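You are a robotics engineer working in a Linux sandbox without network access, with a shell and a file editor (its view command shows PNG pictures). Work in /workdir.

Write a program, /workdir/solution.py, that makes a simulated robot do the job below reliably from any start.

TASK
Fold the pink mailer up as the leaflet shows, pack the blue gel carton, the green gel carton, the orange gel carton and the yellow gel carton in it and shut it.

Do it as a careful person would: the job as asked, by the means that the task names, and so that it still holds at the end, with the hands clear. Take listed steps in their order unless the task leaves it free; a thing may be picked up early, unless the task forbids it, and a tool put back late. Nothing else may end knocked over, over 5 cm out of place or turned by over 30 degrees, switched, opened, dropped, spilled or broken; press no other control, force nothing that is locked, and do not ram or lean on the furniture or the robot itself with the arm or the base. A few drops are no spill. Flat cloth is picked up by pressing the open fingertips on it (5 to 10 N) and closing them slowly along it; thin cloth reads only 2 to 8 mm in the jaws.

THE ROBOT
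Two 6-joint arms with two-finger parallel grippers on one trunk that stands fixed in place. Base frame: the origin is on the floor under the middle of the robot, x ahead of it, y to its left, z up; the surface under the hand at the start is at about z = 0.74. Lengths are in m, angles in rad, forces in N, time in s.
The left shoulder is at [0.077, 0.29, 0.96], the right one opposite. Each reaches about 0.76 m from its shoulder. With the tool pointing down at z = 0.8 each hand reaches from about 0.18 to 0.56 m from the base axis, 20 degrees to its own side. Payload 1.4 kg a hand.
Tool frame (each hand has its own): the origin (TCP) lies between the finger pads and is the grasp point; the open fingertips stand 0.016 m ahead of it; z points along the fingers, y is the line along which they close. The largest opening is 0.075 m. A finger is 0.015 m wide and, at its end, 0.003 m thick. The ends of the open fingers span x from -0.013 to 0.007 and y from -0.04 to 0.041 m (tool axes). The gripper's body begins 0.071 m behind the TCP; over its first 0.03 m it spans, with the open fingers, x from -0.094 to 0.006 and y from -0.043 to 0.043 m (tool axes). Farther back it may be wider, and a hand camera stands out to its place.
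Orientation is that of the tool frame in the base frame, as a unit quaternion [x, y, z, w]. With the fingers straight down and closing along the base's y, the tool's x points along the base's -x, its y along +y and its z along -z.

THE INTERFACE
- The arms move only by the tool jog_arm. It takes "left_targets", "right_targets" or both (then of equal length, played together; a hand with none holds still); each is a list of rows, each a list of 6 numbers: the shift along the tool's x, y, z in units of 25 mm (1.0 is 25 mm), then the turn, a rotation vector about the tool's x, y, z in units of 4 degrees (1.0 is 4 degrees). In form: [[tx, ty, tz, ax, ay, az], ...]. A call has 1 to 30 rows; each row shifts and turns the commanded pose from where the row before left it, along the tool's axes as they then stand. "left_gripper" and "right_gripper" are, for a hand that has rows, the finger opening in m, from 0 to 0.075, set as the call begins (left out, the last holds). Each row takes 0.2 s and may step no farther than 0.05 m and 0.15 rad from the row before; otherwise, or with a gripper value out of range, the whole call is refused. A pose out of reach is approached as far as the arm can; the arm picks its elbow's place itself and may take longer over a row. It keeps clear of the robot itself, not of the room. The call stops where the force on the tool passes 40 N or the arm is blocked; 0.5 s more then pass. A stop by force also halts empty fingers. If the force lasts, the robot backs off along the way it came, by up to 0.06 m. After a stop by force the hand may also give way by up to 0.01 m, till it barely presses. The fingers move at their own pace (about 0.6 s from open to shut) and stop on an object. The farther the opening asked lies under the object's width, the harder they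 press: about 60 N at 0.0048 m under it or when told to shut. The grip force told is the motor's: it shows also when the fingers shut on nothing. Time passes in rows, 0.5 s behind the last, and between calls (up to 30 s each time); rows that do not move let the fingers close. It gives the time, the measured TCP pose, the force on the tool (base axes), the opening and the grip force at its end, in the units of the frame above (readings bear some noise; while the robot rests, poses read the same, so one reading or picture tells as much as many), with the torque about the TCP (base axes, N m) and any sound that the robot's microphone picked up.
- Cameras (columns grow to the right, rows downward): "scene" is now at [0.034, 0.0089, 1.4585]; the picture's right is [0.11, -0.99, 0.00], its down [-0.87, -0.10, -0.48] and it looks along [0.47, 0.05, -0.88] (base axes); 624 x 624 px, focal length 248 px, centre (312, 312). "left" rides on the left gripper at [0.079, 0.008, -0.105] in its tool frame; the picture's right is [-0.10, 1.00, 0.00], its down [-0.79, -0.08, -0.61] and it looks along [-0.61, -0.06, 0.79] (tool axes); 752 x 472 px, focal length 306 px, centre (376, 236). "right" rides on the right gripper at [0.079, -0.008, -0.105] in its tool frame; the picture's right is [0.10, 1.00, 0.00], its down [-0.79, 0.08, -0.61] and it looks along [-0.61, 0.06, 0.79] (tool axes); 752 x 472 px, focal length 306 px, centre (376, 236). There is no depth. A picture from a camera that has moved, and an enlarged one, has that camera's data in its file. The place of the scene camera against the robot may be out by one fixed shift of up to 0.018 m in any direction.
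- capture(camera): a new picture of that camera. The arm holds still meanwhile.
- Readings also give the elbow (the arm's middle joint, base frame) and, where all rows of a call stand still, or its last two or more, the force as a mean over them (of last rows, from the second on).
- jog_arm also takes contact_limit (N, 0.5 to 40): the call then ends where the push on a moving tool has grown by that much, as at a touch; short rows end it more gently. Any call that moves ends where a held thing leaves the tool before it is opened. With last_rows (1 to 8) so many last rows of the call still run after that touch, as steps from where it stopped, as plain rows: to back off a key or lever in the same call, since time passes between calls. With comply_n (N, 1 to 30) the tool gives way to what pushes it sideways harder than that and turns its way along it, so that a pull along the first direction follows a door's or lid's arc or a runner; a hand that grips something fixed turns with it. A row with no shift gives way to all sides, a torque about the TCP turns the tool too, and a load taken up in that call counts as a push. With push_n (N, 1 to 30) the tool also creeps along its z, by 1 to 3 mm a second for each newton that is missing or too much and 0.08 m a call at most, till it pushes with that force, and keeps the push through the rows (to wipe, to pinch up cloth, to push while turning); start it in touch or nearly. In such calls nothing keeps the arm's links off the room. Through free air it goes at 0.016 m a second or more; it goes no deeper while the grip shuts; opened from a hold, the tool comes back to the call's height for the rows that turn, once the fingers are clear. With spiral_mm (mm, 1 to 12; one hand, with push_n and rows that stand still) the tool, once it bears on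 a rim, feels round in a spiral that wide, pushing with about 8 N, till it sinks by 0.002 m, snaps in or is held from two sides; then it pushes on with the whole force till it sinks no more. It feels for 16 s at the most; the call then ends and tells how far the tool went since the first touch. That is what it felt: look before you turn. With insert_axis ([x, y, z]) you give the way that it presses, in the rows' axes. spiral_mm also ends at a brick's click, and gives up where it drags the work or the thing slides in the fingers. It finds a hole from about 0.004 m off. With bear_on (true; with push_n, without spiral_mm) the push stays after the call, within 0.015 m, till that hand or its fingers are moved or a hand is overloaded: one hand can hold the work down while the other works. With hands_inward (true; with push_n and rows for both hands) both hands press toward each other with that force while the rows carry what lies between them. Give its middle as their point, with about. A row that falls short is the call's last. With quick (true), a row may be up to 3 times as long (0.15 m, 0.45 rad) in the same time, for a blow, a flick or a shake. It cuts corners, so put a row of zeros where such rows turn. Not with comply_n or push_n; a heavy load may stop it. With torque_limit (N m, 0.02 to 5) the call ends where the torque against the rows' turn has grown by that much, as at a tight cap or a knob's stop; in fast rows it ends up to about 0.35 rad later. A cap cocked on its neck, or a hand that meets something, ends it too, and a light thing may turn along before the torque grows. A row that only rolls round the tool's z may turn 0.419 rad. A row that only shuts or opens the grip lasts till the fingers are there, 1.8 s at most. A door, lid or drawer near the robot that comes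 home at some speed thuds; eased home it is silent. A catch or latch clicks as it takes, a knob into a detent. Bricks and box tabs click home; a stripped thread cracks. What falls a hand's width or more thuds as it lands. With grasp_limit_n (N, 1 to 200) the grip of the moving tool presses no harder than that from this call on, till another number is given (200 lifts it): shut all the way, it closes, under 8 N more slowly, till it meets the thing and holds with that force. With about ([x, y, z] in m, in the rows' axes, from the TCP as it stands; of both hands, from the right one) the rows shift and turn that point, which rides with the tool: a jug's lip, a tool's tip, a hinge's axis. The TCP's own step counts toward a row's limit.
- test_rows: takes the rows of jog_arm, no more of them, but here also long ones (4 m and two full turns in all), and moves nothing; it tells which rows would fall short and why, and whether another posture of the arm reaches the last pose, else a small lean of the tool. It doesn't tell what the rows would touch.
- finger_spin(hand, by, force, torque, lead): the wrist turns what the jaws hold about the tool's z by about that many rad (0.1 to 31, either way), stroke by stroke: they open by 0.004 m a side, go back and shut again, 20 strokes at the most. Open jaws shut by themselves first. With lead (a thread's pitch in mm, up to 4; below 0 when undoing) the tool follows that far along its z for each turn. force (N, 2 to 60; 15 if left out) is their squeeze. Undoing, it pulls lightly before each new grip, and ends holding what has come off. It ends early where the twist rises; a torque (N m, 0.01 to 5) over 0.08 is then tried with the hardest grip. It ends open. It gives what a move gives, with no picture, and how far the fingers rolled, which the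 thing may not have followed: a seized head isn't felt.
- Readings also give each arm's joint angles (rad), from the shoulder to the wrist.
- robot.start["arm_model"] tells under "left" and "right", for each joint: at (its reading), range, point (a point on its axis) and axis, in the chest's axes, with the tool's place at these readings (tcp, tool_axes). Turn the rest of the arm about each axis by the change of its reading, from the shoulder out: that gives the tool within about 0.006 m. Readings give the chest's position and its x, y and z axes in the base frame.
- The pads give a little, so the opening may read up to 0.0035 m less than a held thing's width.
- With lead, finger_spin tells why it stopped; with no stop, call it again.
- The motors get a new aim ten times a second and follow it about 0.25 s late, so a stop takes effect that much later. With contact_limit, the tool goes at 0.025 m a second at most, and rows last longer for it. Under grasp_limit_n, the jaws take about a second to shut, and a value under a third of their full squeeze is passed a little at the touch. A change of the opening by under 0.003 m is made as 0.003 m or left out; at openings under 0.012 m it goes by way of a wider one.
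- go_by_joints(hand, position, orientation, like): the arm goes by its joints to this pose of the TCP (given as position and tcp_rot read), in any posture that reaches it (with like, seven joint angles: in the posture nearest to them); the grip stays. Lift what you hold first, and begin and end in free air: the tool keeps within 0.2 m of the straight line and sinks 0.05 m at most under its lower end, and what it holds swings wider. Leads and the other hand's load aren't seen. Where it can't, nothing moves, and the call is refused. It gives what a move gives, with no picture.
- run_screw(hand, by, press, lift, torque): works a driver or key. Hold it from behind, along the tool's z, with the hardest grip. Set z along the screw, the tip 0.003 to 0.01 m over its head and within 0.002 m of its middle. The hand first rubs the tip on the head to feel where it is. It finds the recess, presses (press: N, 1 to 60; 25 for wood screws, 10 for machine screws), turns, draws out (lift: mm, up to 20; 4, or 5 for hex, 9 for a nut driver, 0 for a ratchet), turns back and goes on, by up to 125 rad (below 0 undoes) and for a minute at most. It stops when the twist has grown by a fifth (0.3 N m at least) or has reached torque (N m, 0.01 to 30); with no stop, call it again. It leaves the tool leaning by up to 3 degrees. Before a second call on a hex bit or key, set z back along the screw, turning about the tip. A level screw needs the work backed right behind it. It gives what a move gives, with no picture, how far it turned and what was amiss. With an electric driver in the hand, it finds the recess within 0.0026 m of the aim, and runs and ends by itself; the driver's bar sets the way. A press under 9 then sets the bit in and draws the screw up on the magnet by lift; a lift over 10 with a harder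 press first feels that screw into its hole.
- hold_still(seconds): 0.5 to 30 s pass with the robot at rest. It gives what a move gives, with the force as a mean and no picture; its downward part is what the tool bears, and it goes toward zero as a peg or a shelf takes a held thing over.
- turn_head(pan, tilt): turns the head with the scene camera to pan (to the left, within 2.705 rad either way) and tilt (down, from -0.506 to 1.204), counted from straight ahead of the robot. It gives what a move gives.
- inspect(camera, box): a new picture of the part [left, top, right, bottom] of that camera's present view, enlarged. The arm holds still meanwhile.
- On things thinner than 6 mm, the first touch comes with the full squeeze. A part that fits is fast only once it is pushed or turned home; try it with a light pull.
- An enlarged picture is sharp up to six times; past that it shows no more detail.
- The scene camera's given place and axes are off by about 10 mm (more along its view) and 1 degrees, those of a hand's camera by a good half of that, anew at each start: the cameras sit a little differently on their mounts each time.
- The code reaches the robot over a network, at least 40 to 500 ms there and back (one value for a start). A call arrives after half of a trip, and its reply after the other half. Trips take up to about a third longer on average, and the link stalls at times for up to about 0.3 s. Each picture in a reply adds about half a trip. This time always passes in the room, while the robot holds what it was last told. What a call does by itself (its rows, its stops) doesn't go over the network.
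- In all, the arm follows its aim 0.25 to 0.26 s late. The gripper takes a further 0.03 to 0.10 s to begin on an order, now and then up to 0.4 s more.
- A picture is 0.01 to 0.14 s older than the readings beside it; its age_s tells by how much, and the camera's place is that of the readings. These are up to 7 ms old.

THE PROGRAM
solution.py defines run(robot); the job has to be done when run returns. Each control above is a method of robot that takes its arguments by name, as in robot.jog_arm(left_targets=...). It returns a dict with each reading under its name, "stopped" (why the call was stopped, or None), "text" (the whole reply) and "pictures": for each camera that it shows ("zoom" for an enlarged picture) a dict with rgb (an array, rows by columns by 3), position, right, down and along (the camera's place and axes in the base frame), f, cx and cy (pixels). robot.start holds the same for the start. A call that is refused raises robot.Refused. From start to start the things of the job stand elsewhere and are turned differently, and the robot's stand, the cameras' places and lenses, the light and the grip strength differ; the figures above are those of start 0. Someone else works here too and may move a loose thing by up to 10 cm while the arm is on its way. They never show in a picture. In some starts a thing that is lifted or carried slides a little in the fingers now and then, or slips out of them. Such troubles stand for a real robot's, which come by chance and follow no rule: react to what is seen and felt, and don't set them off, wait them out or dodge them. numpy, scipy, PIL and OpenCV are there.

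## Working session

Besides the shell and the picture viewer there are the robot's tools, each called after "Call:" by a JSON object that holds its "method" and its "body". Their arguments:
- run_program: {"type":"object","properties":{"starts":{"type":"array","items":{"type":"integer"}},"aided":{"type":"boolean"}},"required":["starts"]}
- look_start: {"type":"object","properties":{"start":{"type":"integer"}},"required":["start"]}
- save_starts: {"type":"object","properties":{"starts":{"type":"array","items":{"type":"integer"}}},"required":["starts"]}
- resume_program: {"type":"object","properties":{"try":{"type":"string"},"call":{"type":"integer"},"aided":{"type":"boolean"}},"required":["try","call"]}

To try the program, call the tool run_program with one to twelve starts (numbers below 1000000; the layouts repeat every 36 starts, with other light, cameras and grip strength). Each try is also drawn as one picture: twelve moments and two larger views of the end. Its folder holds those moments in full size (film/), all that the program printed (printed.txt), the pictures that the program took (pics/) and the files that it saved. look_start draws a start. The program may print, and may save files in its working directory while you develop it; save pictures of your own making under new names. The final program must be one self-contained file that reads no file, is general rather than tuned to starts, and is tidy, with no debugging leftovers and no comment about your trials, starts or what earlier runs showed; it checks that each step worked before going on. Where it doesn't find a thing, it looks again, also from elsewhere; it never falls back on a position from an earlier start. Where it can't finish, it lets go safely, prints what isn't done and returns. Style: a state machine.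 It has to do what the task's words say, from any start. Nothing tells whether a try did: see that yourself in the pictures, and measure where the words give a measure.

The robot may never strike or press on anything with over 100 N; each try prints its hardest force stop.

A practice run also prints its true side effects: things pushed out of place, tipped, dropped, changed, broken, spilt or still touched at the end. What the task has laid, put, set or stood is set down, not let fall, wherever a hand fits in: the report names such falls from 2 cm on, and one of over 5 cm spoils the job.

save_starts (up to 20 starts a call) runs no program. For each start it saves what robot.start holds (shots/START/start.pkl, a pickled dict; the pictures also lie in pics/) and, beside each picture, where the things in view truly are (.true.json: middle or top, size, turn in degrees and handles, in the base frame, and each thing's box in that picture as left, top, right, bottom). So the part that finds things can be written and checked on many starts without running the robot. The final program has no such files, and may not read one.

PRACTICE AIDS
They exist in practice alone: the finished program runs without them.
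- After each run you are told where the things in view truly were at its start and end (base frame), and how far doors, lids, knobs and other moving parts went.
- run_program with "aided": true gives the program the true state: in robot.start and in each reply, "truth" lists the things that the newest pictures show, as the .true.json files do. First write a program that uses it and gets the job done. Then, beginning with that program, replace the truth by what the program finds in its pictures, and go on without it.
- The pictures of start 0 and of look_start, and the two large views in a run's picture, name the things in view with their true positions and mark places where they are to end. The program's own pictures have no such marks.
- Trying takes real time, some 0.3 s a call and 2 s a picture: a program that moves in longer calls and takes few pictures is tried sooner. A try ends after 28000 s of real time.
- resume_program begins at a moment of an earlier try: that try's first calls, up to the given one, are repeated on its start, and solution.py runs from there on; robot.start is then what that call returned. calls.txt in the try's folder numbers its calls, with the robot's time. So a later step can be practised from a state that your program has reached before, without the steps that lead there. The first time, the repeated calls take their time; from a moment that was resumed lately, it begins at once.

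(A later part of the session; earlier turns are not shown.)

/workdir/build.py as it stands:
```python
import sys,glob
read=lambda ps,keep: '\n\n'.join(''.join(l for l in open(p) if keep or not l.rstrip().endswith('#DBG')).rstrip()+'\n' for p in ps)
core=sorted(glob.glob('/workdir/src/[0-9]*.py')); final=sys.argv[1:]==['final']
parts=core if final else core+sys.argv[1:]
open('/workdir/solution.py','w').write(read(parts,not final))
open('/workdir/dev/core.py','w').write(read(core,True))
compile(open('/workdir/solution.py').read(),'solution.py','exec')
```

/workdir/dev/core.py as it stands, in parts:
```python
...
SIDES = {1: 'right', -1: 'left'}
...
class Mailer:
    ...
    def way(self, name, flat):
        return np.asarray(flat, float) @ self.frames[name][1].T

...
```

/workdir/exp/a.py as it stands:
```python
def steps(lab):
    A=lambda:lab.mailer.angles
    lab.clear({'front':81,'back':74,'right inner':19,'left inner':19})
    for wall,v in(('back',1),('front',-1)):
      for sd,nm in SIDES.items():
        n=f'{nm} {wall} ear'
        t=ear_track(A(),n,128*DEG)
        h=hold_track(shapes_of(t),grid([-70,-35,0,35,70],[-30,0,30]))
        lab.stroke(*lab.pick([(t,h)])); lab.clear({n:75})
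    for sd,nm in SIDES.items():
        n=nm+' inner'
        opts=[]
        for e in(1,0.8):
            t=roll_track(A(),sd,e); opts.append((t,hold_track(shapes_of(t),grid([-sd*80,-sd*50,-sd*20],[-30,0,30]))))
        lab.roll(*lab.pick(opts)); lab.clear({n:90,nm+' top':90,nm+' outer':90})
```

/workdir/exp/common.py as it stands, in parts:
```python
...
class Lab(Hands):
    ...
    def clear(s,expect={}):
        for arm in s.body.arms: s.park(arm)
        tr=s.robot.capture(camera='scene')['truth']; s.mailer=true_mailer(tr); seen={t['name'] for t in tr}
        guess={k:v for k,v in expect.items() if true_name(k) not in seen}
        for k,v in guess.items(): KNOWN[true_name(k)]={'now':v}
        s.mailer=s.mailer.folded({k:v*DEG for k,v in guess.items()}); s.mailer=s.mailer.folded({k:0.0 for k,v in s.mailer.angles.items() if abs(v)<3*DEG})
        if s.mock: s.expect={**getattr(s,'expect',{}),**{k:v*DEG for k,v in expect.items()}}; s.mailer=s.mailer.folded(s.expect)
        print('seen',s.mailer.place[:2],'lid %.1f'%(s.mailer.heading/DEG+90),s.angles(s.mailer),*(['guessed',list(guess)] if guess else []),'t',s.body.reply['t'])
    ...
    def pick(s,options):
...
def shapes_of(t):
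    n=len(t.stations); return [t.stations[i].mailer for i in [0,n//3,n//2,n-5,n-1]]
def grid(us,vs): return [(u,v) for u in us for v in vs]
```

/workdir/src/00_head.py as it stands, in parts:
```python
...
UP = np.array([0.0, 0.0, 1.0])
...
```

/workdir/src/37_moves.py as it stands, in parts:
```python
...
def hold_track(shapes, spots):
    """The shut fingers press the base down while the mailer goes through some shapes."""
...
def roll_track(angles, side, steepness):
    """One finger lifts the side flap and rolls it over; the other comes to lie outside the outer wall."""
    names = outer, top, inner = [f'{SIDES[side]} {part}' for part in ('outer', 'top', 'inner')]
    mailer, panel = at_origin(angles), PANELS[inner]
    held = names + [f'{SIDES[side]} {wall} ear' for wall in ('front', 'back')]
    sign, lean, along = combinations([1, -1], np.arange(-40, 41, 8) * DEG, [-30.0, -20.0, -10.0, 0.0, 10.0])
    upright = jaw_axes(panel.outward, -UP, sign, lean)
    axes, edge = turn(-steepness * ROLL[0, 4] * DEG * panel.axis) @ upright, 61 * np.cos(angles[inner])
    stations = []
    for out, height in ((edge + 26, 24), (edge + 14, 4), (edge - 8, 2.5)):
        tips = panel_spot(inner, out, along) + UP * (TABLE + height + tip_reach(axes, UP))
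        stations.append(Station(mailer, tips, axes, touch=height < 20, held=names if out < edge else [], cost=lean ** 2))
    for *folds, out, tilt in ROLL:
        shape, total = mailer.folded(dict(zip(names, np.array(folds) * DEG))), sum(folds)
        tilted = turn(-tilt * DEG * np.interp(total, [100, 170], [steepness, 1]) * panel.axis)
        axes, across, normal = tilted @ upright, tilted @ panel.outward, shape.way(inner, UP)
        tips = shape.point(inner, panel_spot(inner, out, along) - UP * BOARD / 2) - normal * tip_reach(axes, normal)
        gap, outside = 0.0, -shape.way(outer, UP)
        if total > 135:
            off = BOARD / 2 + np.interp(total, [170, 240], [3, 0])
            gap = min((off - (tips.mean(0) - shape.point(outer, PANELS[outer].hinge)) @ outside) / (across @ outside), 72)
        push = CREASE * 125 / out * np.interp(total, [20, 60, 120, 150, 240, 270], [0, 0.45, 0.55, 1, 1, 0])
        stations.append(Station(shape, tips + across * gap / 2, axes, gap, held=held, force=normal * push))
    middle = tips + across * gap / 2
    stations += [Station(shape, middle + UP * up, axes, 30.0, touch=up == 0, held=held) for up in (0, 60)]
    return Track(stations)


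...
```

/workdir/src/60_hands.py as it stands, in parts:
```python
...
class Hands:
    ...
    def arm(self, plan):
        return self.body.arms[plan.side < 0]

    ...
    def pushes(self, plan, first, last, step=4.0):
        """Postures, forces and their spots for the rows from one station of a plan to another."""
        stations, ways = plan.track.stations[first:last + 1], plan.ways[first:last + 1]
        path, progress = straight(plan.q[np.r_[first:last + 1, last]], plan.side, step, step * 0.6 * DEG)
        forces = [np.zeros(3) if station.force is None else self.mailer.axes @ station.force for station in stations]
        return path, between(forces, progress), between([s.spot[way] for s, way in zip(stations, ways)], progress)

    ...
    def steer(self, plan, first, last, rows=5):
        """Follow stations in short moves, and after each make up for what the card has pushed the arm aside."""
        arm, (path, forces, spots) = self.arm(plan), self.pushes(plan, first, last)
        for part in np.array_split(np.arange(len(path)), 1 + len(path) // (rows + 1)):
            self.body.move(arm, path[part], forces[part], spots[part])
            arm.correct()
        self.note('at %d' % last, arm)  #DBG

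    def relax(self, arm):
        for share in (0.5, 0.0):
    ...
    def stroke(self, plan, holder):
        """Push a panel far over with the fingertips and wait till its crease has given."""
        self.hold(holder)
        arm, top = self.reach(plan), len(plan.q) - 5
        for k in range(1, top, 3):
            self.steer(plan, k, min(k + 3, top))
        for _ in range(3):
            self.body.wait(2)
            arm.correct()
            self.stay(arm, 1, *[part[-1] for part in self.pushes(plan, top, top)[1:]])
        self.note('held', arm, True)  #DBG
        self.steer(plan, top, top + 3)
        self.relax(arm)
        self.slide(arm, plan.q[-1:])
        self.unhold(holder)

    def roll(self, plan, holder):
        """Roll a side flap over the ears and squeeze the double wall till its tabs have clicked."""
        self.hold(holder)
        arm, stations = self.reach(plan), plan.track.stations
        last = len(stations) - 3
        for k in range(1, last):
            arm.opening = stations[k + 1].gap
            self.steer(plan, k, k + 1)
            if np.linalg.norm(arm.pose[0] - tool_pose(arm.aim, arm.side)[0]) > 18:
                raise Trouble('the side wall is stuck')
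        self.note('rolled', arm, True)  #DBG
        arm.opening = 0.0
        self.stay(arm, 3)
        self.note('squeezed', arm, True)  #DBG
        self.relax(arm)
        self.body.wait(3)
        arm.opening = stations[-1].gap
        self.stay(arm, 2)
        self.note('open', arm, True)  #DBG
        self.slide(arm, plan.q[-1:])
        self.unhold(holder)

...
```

View /workdir/runs/033_start7/film.png

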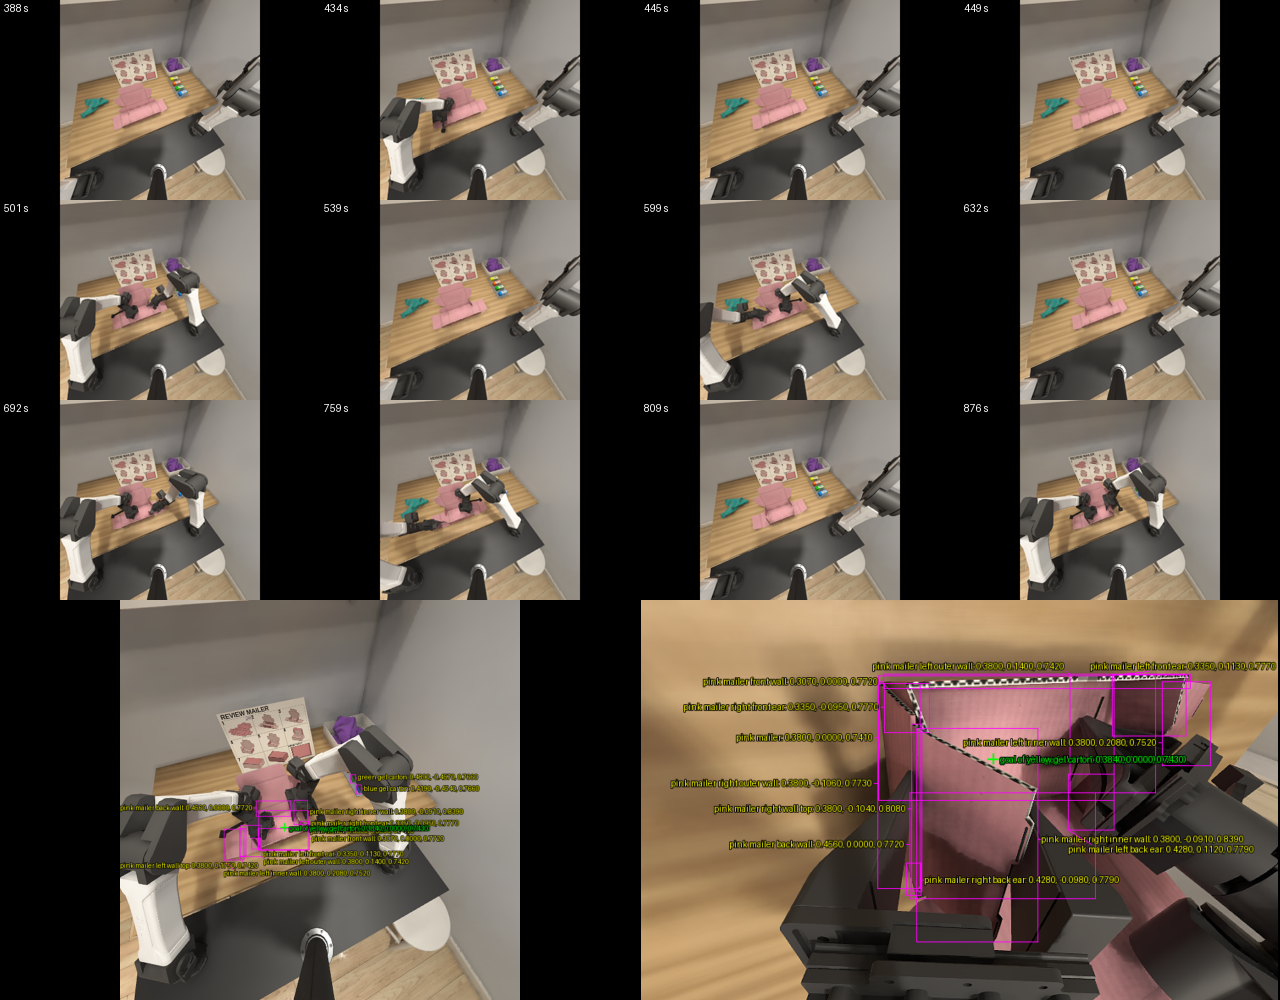

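```bash
cd /workdir && grep -n "" runs/033_start7/calls.txt | sed -n '1,3p;398,408p' && python3 - <<'E'
import re
p='src/37_moves.py'; s=open(p).read()
s=s.replace("gap, outside = 0.0, -shape.way(outer, UP)","gap, outside = np.interp(total, [45, 62, 125], [0, 13, 48]), -shape.way(outer, UP)")
open(p,'w').write(s)
p='src/60_hands.py'; s=open(p).read()
s=s.replace('''        arm, (path, forces, spots) = self.arm(plan), self.pushes(plan, first, last)
        for part in np.array_split(np.arange(len(path)), 1 + len(path) // (rows + 1)):
''','''        arm, (path, forces, spots) = self.arm(plan), self.pushes(plan, first, last)
        start, end = (plan.track.stations[k].gap for k in (first, last))
        count = min(len(path), max(1 + len(path) // (rows + 1), int(abs(end - start) / 5)))
        for part in np.array_split(np.arange(len(path)), count):
            gap = start + (end - start) * (part.mean() + 1) / len(path)
            arm.opening = 0.0 if gap < 6 else max(gap, 12.5)
''')
s=s.replace('''            arm.opening = stations[k + 1].gap
            self.steer''','''            self.steer''')
open(p,'w').write(s)
open('exp/a.py','w').write('''def steps(lab):
    A=lambda:lab.mailer.angles
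    lab.clear({'front':79,'back':73,'right inner':19,'left inner':19,'right front ear':75,'left front ear':75,'right back ear':75,'left back ear':75})
    for sd,nm in SIDES.items():
        n=nm+' inner'
        opts=[]
        for e in(1,0.8):
            t=roll_track(A(),sd,e); opts.append((t,hold_track(shapes_of(t),grid([-sd*80,-sd*50,-sd*20],[-30,0,30]))))
        lab.roll(*lab.pick(opts)); lab.clear({n:90,nm+' top':90,nm+' outer':90})
''')
E
python3 build.py exp/common.py exp/a.py && python3 dev/mock.py 7 @380,0,0 | cut -c1-150 | tail -32; cat dev/mock.py
```

```text
1:1 0.3 s capture
2:2 1.7 s go_by_joints
3:3 2.9 s go_by_joints
 at 10   r t50 gap 60.4 lag 4 -2 -3 rot -0 -1 -0 F -0 -0 -1 |  | moved 0 0 -0 0
 at 11   r t52 gap 57.8 lag 6 -2 -3 rot -1 -1 -0 F -0 -0 -1 |  | moved 0 0 -0 0
 at 12   r t53 gap 49.2 lag 7 -3 -2 rot -1 -1 -0 F -0 -0 -1 |  | moved 0 0 -0 0
 at 13   r t55 gap 33.4 lag 3 -1 -0 rot -0 -1 -0 F 0 -0 -1 |  | moved 0 0 -0 0
 at 14   r t57 gap 21.8 lag -5 2 3 rot 0 1 -0 F 0 -0 -1 |  | moved 0 0 -0 0
 at 15   r t58 gap 14.9 lag -14 4 4 rot 1 3 -0 F 0 -0 -1 |  | moved 0 0 -0 0
 rolled  r t58 gap 14.9 lag -14 4 4 rot 1 3 -0 F 0 -0 -1 |  | moved 0 0 -0 0
 squeezedr t59 gap 2.7 lag -6 2 2 rot 1 1 -0 F 1 -0 -1 |  | moved 0 0 -0 0
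 open    r t65 gap 30.0 lag -5 1 1 rot 0 0 -0 F 1 -0 -1 |  | moved 0 0 -0 0
seen [380.   0.] lid 0.0 front=79 back=73 RfrontE=75 RbackE=75 Router=90 Rtop=90 Rinner=90 LfrontE=75 LbackE=75 Linner=19 guessed ['right inner', 'rig
plan left cost 0.00 tip [-227.8  -30.     2.9] z [ 7.9  0.  -6.2] x [  0. -10.  -0.]
plan right cost 0.00 tip [ 80.  -30.    1.4] z [ -0.   0. -10.] x [10. -0. -0.]
 hold    r t97 gap 2.7 lag 8 -20 -35 rot -4 -1 -0 F 0 -0 -3 |  | moved 0 0 -0 0
 at 2    l t105 gap 2.7 lag 0 0 0 rot 0 -0 0 F 1 0 -1 |  | moved 0 0 -0 0
 at 3    l t109 gap 2.7 lag 2 -0 2 rot -0 -0 0 F 1 -0 -0 |  | moved 0 0 -0 0
 at 4    l t112 gap 12.5 lag 2 -0 2 rot -0 -0 -0 F 1 -0 -0 |  | moved 0 0 -0 0
 at 5    l t115 gap 22.7 lag 1 1 -0 rot 0 0 -0 F 1 0 -1 |  | moved 0 0 -0 0
 at 6    l t118 gap 33.9 lag 0 0 -1 rot 0 0 -0 F 1 0 -1 |  | moved 0 0 -0 0
 at 7    l t121 gap 44.8 lag -0 -0 -2 rot 0 0 -0 F 1 0 -1 |  | moved 0 0 -0 0
 at 8    l t124 gap 51.5 lag -1 -1 -3 rot -0 0 -0 F 1 0 -1 |  | moved 0 0 -0 0
 at 9    l t125 gap 56.6 lag -3 -1 -4 rot -0 1 -0 F 0 -0 -1 |  | moved 0 0 -0 0
 at 10   l t127 gap 60.4 lag -4 -2 -3 rot -0 1 0 F 0 -0 -1 |  | moved 0 0 -0 0
 at 11   l t128 gap 57.8 lag -6 -2 -3 rot -1 1 0 F 0 -0 -1 |  | moved 0 0 -0 0
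 at 12   l t129 gap 49.2 lag -7 -3 -2 rot -1 1 0 F 0 -0 -1 |  | moved 0 0 -0 0
 at 13   l t131 gap 33.4 lag -3 -1 -0 rot -0 1 0 F -0 -0 -1 |  | moved 0 0 -0 0
 at 14   l t133 gap 21.8 lag 5 2 3 rot 0 -1 0 F -0 -0 -1 |  | moved 0 0 -0 0
 at 15   l t134 gap 14.9 lag 14 4 4 rot 1 -3 0 F -0 -0 -1 |  | moved 0 0 -0 0
 rolled  l t134 gap 14.9 lag 14 4 4 rot 1 -3 0 F -0 -0 -1 |  | moved 0 0 -0 0
 squeezedl t136 gap 2.7 lag 6 2 2 rot 1 -1 0 F -1 -0 -1 |  | moved 0 0 -0 0
 open    l t142 gap 30.0 lag 5 1 1 rot 0 -0 0 F -1 -0 -1 |  | moved 0 0 -0 0
seen [380.   0.] lid 0.0 front=79 back=73 RfrontE=75 RbackE=75 Router=90 Rtop=90 Rinner=90 LfrontE=75 LbackE=75 Louter=90 Ltop=90 Linner=90 guessed ['
start 7 sim 161 calls 84 cpu 2.4
"""dry run of solution.py against an ideal arm with no physics"""
import sys,pickle,runpy,copy,time,os; sys.path.insert(0,'/workdir/dev')
import json
from core import *
class Refused(Exception): pass
class Mock:
    Refused=Refused
    def __init__(s,n):
        s.start=pickle.load(open(f'/workdir/shots/{n}/start.pkl','rb'))
        s.start['truth']=json.load(open(f'/workdir/shots/{n}/pics/000_scene.true.json'))['things']
        s.pose={h:[np.array(s.start[h+'_position'])*1000,Rotation.from_quat(s.start[h+'_tcp_rot']).as_matrix()] for h in('left','right')}
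        s.q={h:joints_for(*s.pose[h],sd) for h,sd in(('left',1),('right',-1))}; s.gap={'left':.075,'right':.075}; s.t=0; s.calls=0
    def reply(s):
        r=dict(s.start); r.update(t=s.t,stopped=None,text=''); s.calls+=1
        for h,sd in(('left',1),('right',-1)):
            q=joints_for(*s.pose[h],sd); q=s.q[h]=np.clip(s.q[h],q-STICTION,q+STICTION); r[h+'_joint angles']=[-sd*q[0],q[1],0,q[2],q[3],np.pi/2+sd*q[4],-sd*q[5]]; r[h+'_finger_gap']=s.gap[h]
        return r
    def jog_arm(s,**k):
        for h,sd in(('left',1),('right',-1)):
            rows=k.get(h+'_targets') or []
            assert len(rows)<=30
            for r in np.array(rows):
                assert np.linalg.norm(r[:3])*25<=50 and np.linalg.norm(r[3:])*4*DEG<=0.15,r
                p,R=s.pose[h]; s.pose[h]=[p+R@r[:3]*25,R@turn(r[3:]*4*DEG)]
                q=joints_for(*s.pose[h],sd); s.q[h]=np.clip(s.q[h],q-STICTION,q+STICTION); assert joint_room(q)>-0.002 or (q[2]>0.26 and joint_room(np.r_[q[:2],1,q[3:]])>-0.002),(h,q)
            if h+'_gripper' in k: s.gap[h]=k[h+'_gripper'] or 0.0027; assert 0<=s.gap[h]<=0.075
        s.t+=0.7+0.2*max(len(k.get(h+'_targets') or []) for h in s.gap); return s.reply()
    def go_by_joints(s,hand,position,orientation,like=None):
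        s.pose[hand]=[np.array(position)*1000,Rotation.from_quat(orientation).as_matrix()]; return s.reply()
    def hold_still(s,seconds): s.t+=seconds; return s.reply()
    def turn_head(s,**k): return s.reply()
    def capture(s,camera): return dict(pictures={camera:s.start['pictures'][camera]},truth=s.start['truth'])
    def inspect(s,camera,box): return dict(pictures={'zoom':s.start['pictures'][camera]},truth=s.start['truth'])
if len(sys.argv)>2 and sys.argv[-1][0]=="@":
    POSE=[float(x) for x in sys.argv.pop()[1:].split(",")]; _i=Mock.__init__
    def _init(s,n):
        _i(s,n); s.start["truth"]=[t for t in s.start["truth"] if "pivot" not in t]
        for t in s.start["truth"]:
            if t["name"]=="pink mailer": t["centre"]=[POSE[0]/1000,POSE[1]/1000,.741]; t["yaw"]=POSE[2]-90
    Mock.__init__=_init
if __name__=='__main__':
    os.makedirs('/tmp/mock',exist_ok=True); os.chdir('/tmp/mock')
    for n in sys.argv[1:]:
        t=time.time(); r=Mock(int(n)); runpy.run_path('/workdir/solution.py')['run'](r); print('start',n,'sim',round(r.t),'calls',r.calls,'cpu',round(time.time()-t,1))
```

```bash
cd /workdir && grep -E " (78[0-9]|79[0-9]|80[0-9]|81[0-9])\.[0-9] s" runs/033_start7/calls.txt; tail -2 runs/033_start7/calls.txt
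```

```text
335 780.6 s jog_arm
336 781.0 s capture
337 783.1 s jog_arm
338 785.0 s jog_arm
339 786.8 s jog_arm
340 788.0 s jog_arm
341 789.3 s jog_arm
342 791.1 s jog_arm
343 793.1 s jog_arm
344 794.9 s jog_arm
345 799.5 s jog_arm
346 806.9 s jog_arm
347 808.7 s jog_arm
348 809.2 s capture
349 817.0 s jog_arm
378 873.5 s jog_arm
379 875.3 s jog_arm
```

Call:
{"method": "resume_program", "body": {"try": "033_start7", "call": 347, "aided": true}}

```text
start 7: the program ran to its end; ended at 1031 s after 109 calls; force stops 0; side effects: none; picture: runs/034_start7/film.png
truly, at the start (base frame, m): pink mailer middle [0.402, -0.069, 0.741], turned -71.0 degrees; blue gel carton middle [0.419, -0.454, 0.766], turned -90.0 degrees; pink mailer inside top [0.406, -0.068, 0.743], turned -71.0 degrees; green gel carton middle [0.489, -0.457, 0.766], turned -95.0 degrees; orange gel carton middle [0.559, -0.461, 0.766], turned -92.0 degrees; yellow gel carton middle [0.629, -0.465, 0.766], turned -96.0 degrees; pink mailer front wall middle [0.309, -0.1, 0.741], turned to 0.0 degrees (shut 90.0, open 0.0); pink mailer left front ear middle [0.267, 0.028, 0.741], turned to -0.0 degrees (shut 90.0, open 0.0); pink mailer left outer wall middle [0.357, 0.064, 0.741], turned to 0.0 degrees (shut 90.0, open 0.0); pink mailer left wall top middle [0.346, 0.097, 0.741], turned to 0.0 degrees (shut 90.0, open 0.0); pink mailer left inner wall middle [0.335, 0.129, 0.741], turned to 0.0 degrees (shut 90.0, open 0.0); pink mailer right front ear middle [0.353, -0.227, 0.741], turned to -0.0 degrees (shut 90.0, open 0.0); pink mailer back wall middle [0.495, -0.038, 0.741], turned to -0.0 degrees (shut 90.0, open 0.0); pink mailer left back ear middle [0.451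, 0.09, 0.741], turned to 0.0 degrees (shut 90.0, open 0.0); pink mailer right outer wall middle [0.446, -0.202, 0.741], turned to 0.0 degrees (shut 90.0, open 0.0); pink mailer right wall top middle [0.458, -0.235, 0.741], turned to 0.0 degrees (shut 90.0, open 0.0)
truly, at the end (base frame, m): pink mailer middle [0.355, -0.213, 0.741], turned -83.0 degrees; blue gel carton middle [0.419, -0.454, 0.766], turned -90.0 degrees; pink mailer inside top [0.359, -0.212, 0.743], turned -83.0 degrees; green gel carton middle [0.489, -0.457, 0.766], turned -95.0 degrees; orange gel carton middle [0.559, -0.461, 0.766], turned -92.0 degrees; yellow gel carton middle [0.629, -0.465, 0.766], turned -96.0 degrees; pink mailer right inner wall middle [0.374, -0.362, 0.814], turned to 57.6 degrees (shut 90.0, open 0.0); pink mailer right wall top middle [0.375, -0.372, 0.782], turned to 17.8 degrees (shut 90.0, open 0.0); pink mailer right front ear middle [0.327, -0.329, 0.775], turned to 76.2 degrees (shut 90.0, open 0.0); pink mailer right outer wall middle [0.372, -0.345, 0.761], turned to 37.1 degrees (shut 90.0, open 0.0); pink mailer right back ear middle [0.416, -0.318, 0.779], turned to 75.3 degrees (shut 90.0, open 0.0); pink mailer front wall middle [0.285, -0.222, 0.773], turned to 82.3 degrees (shut 90.0, open 0.0); pink mailer right lid wing middle [0.475, -0.319, 0.865], turned to 0.9 degrees (shut 90.0, open 0.0); carton board middle [0.524, -0.459, 0.744], turned -93.0 degrees
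truly, parts that move: pink mailer front wall turns from 90 (shut) to 0 (open) degrees: 0 at the start, 0 to 88.1 on the way, 82.3 at the end; pink mailer left front ear turns from 90 (shut) to 0 (open) degrees: -0 at the start, -1.1 to 126.8 on the way, 89.5 at the end; pink mailer left outer wall turns from 90 (shut) to 0 (open) degrees: 0 at the start, 0 to 91 on the way, 89.6 at the end; pink mailer left wall top turns from 90 (shut) to 0 (open) degrees: 0 at the start, 0 to 41.7 on the way, 26.7 at the end; pink mailer left inner wall turns from 90 (shut) to 0 (open) degrees: 0 at the start, 0 to 123.3 on the way, 71.9 at the end; pink mailer right front ear turns from 90 (shut) to 0 (open) degrees: -0 at the start, -1.1 to 129.6 on the way, 76.2 at the end; pink mailer back wall turns from 90 (shut) to 0 (open) degrees: -0 at the start, -0 to 82.5 on the way, 73.1 at the end; pink mailer left back ear turns from 90 (shut) to 0 (open) degrees: 0 at the start, 0 to 127.8 on the way, 89.5 at the end
ackE=76 Linner=19 guessed ['right inner', 'right top', 'right outer'] t 918.6
plan left cost 0.00 tip [-227.9  -30.     2.9] z [ 7.9  0.  -6.2] x [  0. -10.  -0.]
plan right cost 0.00 tip [ 80.  -30.    1.4] z [ -0.   0. -10.] x [10. -0. -0.]
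 hold    r t941 gap 0.0 lag -1 -2 0 rot -0 0 0 F 0 0 -21 | back=76 lid=-2 Router=51 Rinner=73 Rwing=1 | moved 0 0 -0 0
 at 2    l t956 gap 0.0 lag -0 -0 0 rot 0 0 0 F 1 0 0 |  | moved 0 0 -0 0
 at 3    l t961 gap 0.0 lag 0 0 -0 rot -0 0 -0 F 1 0 2 | Louter=10 Ltop=5 Linner=26 | moved 0 0 -0 0
 at 4    l t964 gap 12.9 lag 1 -0 0 rot -0 -0 -0 F 1 -0 2 | Louter=22 Ltop=8 Linner=32 | moved 0 0 -0 0
 at 5    l t968 gap 22.8 lag 1 1 0 rot 0 -0 0 F 1 0 -1 | front=81 LfrontE=76 Louter=40 Ltop=9 Linner=34 | moved 0 0 -0 0
 at 6    l t972 gap 33.4 lag -1 -0 -0 rot -0 0 0 F 2 -0 -1 | front=78 back=74 LfrontE=80 LbackE=78 Louter=58 | moved 0 0 -0 0
 at 7    l t975 gap 44.5 lag 0 0 1 rot 0 0 0 F 1 0 -1 | back=73 LfrontE=86 LbackE=85 Louter=76 | moved 0 0 -0 0
 at 8    l t978 gap 51.7 lag 0 1 -2 rot 0 0 -0 F 1 0 -3 | LfrontE=90 LbackE=91 Louter=90 | moved 0 0 -0 0
 at 9    l t980 gap 56.6 lag -0 -0 0 rot 0 -0 -0 F 1 -0 -4 | LfrontE=91 LbackE=92 Ltop=13 Linner=46 | moved 0 0 -0 0
 at 10   l t982 gap 60.8 lag -1 -0 -0 rot 0 0 0 F -1 -0 -3 | LfrontE=90 LbackE=91 Linner=65 | moved 0 0 -0 0
 at 11   l t984 gap 57.8 lag -5 0 -1 rot -0 1 0 F -1 -0 -4 | LfrontE=89 LbackE=89 Louter=87 Ltop=11 Linner=94 | moved 0 0 -0 0
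 at 12   l t986 gap 49.0 lag 3 -0 8 rot -0 -1 -0 F -2 0 -8 | back=74 LfrontE=93 LbackE=95 Louter=91 Ltop=9 Linner=97 | moved 0 0 -0 0
 at 13   l t989 gap 36.5 lag 3 1 10 rot 0 -1 -0 F -2 1 -17 | back=75 LfrontE=90 LbackE=90 Louter=90 Ltop=11 Linner=112 | moved 0 0 -0 0
 at 14   l t991 gap 31.9 lag 6 1 12 rot 0 -1 -0 F -2 2 -23 | back=76 Router=50 Ltop=17 Linner=114 | moved 0 0 -0 0
 at 15   l t993 gap 30.4 lag 9 1 13 rot 1 -2 -0 F -1 2 -25 | back=77 Router=48 Ltop=19 Linner=114 | moved 0 0 -0 0
 rolled  l t993 gap 30.4 lag 9 1 13 rot 1 -2 -0 F -1 2 -25 |  | moved 0 0 -0 0
 squeezedl t996 gap 23.9 lag 5 2 13 rot 1 -1 0 F -2 3 -27 | front=79 back=79 Router=46 Linner=116 | moved 0 0 -0 0
 open    l t1005 gap 30.0 lag 1 1 14 rot 1 0 -0 F 1 -0 -7 | front=83 back=82 lid=-4 RbackE=78 Router=43 Ltop=42 Linner=109 | moved 0 0 -0 0
seen [ 355. -213.] lid 7.0 front=82 back=72 lid=-4 RfrontE=76 RbackE=75 Router=37 Rtop=18 Rinner=58 LfrontE=90 LbackE=90 Louter=90 Ltop=90 Linner=90 guessed ['left inner', 'left top', 'left outer'] t 1030.3
```

```bash
cd /workdir && head -24 runs/034_start7/printed.txt; ls runs/034_start7/pics
```

```text
seen [380.   0.] lid 0.0  t 811.8
seen [380.   0.] lid 0.0 front=79 back=73 RfrontE=75 RbackE=75 Rinner=19 LfrontE=75 LbackE=75 Linner=19 guessed ['front', 'back', 'right inner', 'left inner', 'right front ear', 'left front ear', 'right back ear', 'left back ear'] t 811.8
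plan right cost 0.00 tip [227.8 -30.    2.9] z [-7.9  0.  -6.2] x [ -0. -10.  -0.]
plan left cost 0.00 tip [-80.  -30.    3.5] z [ 3.1 -2.7 -9.1] x [-9.5 -0.4 -3.1]
 hold    l t833 gap 0.0 lag -2 -1 -3 rot 0 1 0 F 0 -0 -19 | RfrontE=77 LbackE=76 | moved 0 0 -0 0
 at 2    r t848 gap 0.0 lag 0 -0 -2 rot -0 -0 -0 F -1 0 0 |  | moved 0 0 -0 0
 at 3    r t853 gap 0.0 lag -1 -2 -0 rot -1 0 0 F -1 -0 1 | Router=10 Rtop=5 Rinner=27 | moved 0 0 -0 0
 at 4    r t856 gap 12.9 lag 0 -0 0 rot -0 -0 0 F -2 0 1 | Router=22 Rtop=8 Rinner=32 | moved 0 0 1 0
 at 5    r t860 gap 22.8 lag -0 1 1 rot 0 0 0 F -2 -0 -1 | Router=41 Rtop=9 Rinner=35 | moved 0 0 -0 0
 at 6    r t864 gap 33.4 lag -1 -0 -0 rot 0 0 0 F -1 -0 -1 | front=77 RfrontE=81 RbackE=79 Router=61 | moved 0 0 -0 0
 at 7    r t867 gap 44.5 lag -1 -1 0 rot -0 -0 -0 F -0 1 -0 | RfrontE=87 RbackE=86 Router=81 Rtop=8 Rinner=33 | moved 0 0 -0 0
 at 8    r t871 gap 51.7 lag -0 1 -1 rot 0 0 -0 F -1 0 -3 | RfrontE=91 RbackE=92 Router=91 Rtop=10 Rinner=37 | moved 0 0 -0 0
 at 9    r t872 gap 56.6 lag 0 1 -0 rot -0 0 -0 F -0 -0 -4 | RfrontE=92 RbackE=92 Rtop=14 Rinner=53 | moved 0 0 -0 0
 at 10   r t874 gap 60.8 lag 3 0 -3 rot -0 -1 0 F 0 -0 -3 | RfrontE=89 RbackE=90 Router=89 Rinner=76 | moved 0 0 -0 0
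 at 11   r t876 gap 57.8 lag 5 0 1 rot 0 -1 -0 F 0 -0 -5 | Router=89 Rtop=11 Rinner=96 | moved 0 0 -0 0
 at 12   r t878 gap 49.0 lag -1 1 10 rot -0 1 -0 F 1 -0 -10 | RfrontE=93 RbackE=92 Router=91 Rtop=7 Rinner=103 | moved 0 0 -0 0
 at 13   r t881 gap 38.8 lag -4 -0 13 rot -0 1 0 F 2 1 -22 | back=74 RfrontE=90 RbackE=90 Router=90 Rtop=11 Rinner=110 | moved 0 0 -0 0
 at 14   r t884 gap 34.6 lag -6 0 14 rot 1 1 0 F 2 2 -28 | back=76 Rtop=17 Rinner=113 | moved 0 0 -0 0
 at 15   r t885 gap 32.3 lag -9 1 15 rot 1 2 -0 F 1 3 -29 | back=77 Rtop=19 Rinner=114 | moved 0 0 -0 0
 rolled  r t885 gap 32.3 lag -9 1 15 rot 1 2 -0 F 1 3 -29 | lid=-5 | moved 0 0 -0 0
 squeezedr t888 gap 25.5 lag -5 2 15 rot 1 1 -0 F 2 3 -29 | front=79 back=79 lid=-7 Rinner=115 | moved 0 0 -0 0
 open    r t897 gap 30.4 lag -5 3 11 rot 1 1 -0 F 0 -0 -6 | front=82 back=81 lid=-10 Rinner=111 | moved 0 0 -0 0
seen [380.   0.] lid 0.0 front=82 back=81 lid=-10 RfrontE=90 RbackE=90 Router=90 Rtop=90 Rinner=90 LfrontE=75 LbackE=76 Linner=19 guessed ['right inner', 'right top', 'right outer'] t 918.6
plan left cost 0.00 tip [-227.9  -30.     2.9] z [ 7.9  0.  -6.2] x [  0. -10.  -0.]
407_scene.json
407_scene.png
410_scene.json
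410_scene.png
411_scene.json
411_scene.png
450_scene.json
450_scene.png
452_scene.json
452_scene.png
457_scene.json
457_scene.png
464_scene.json
464_scene.png
503_scene.json
503_scene.png
505_scene.json
505_scene.png
510_scene.json
510_scene.png
517_scene.json
517_scene.png
```

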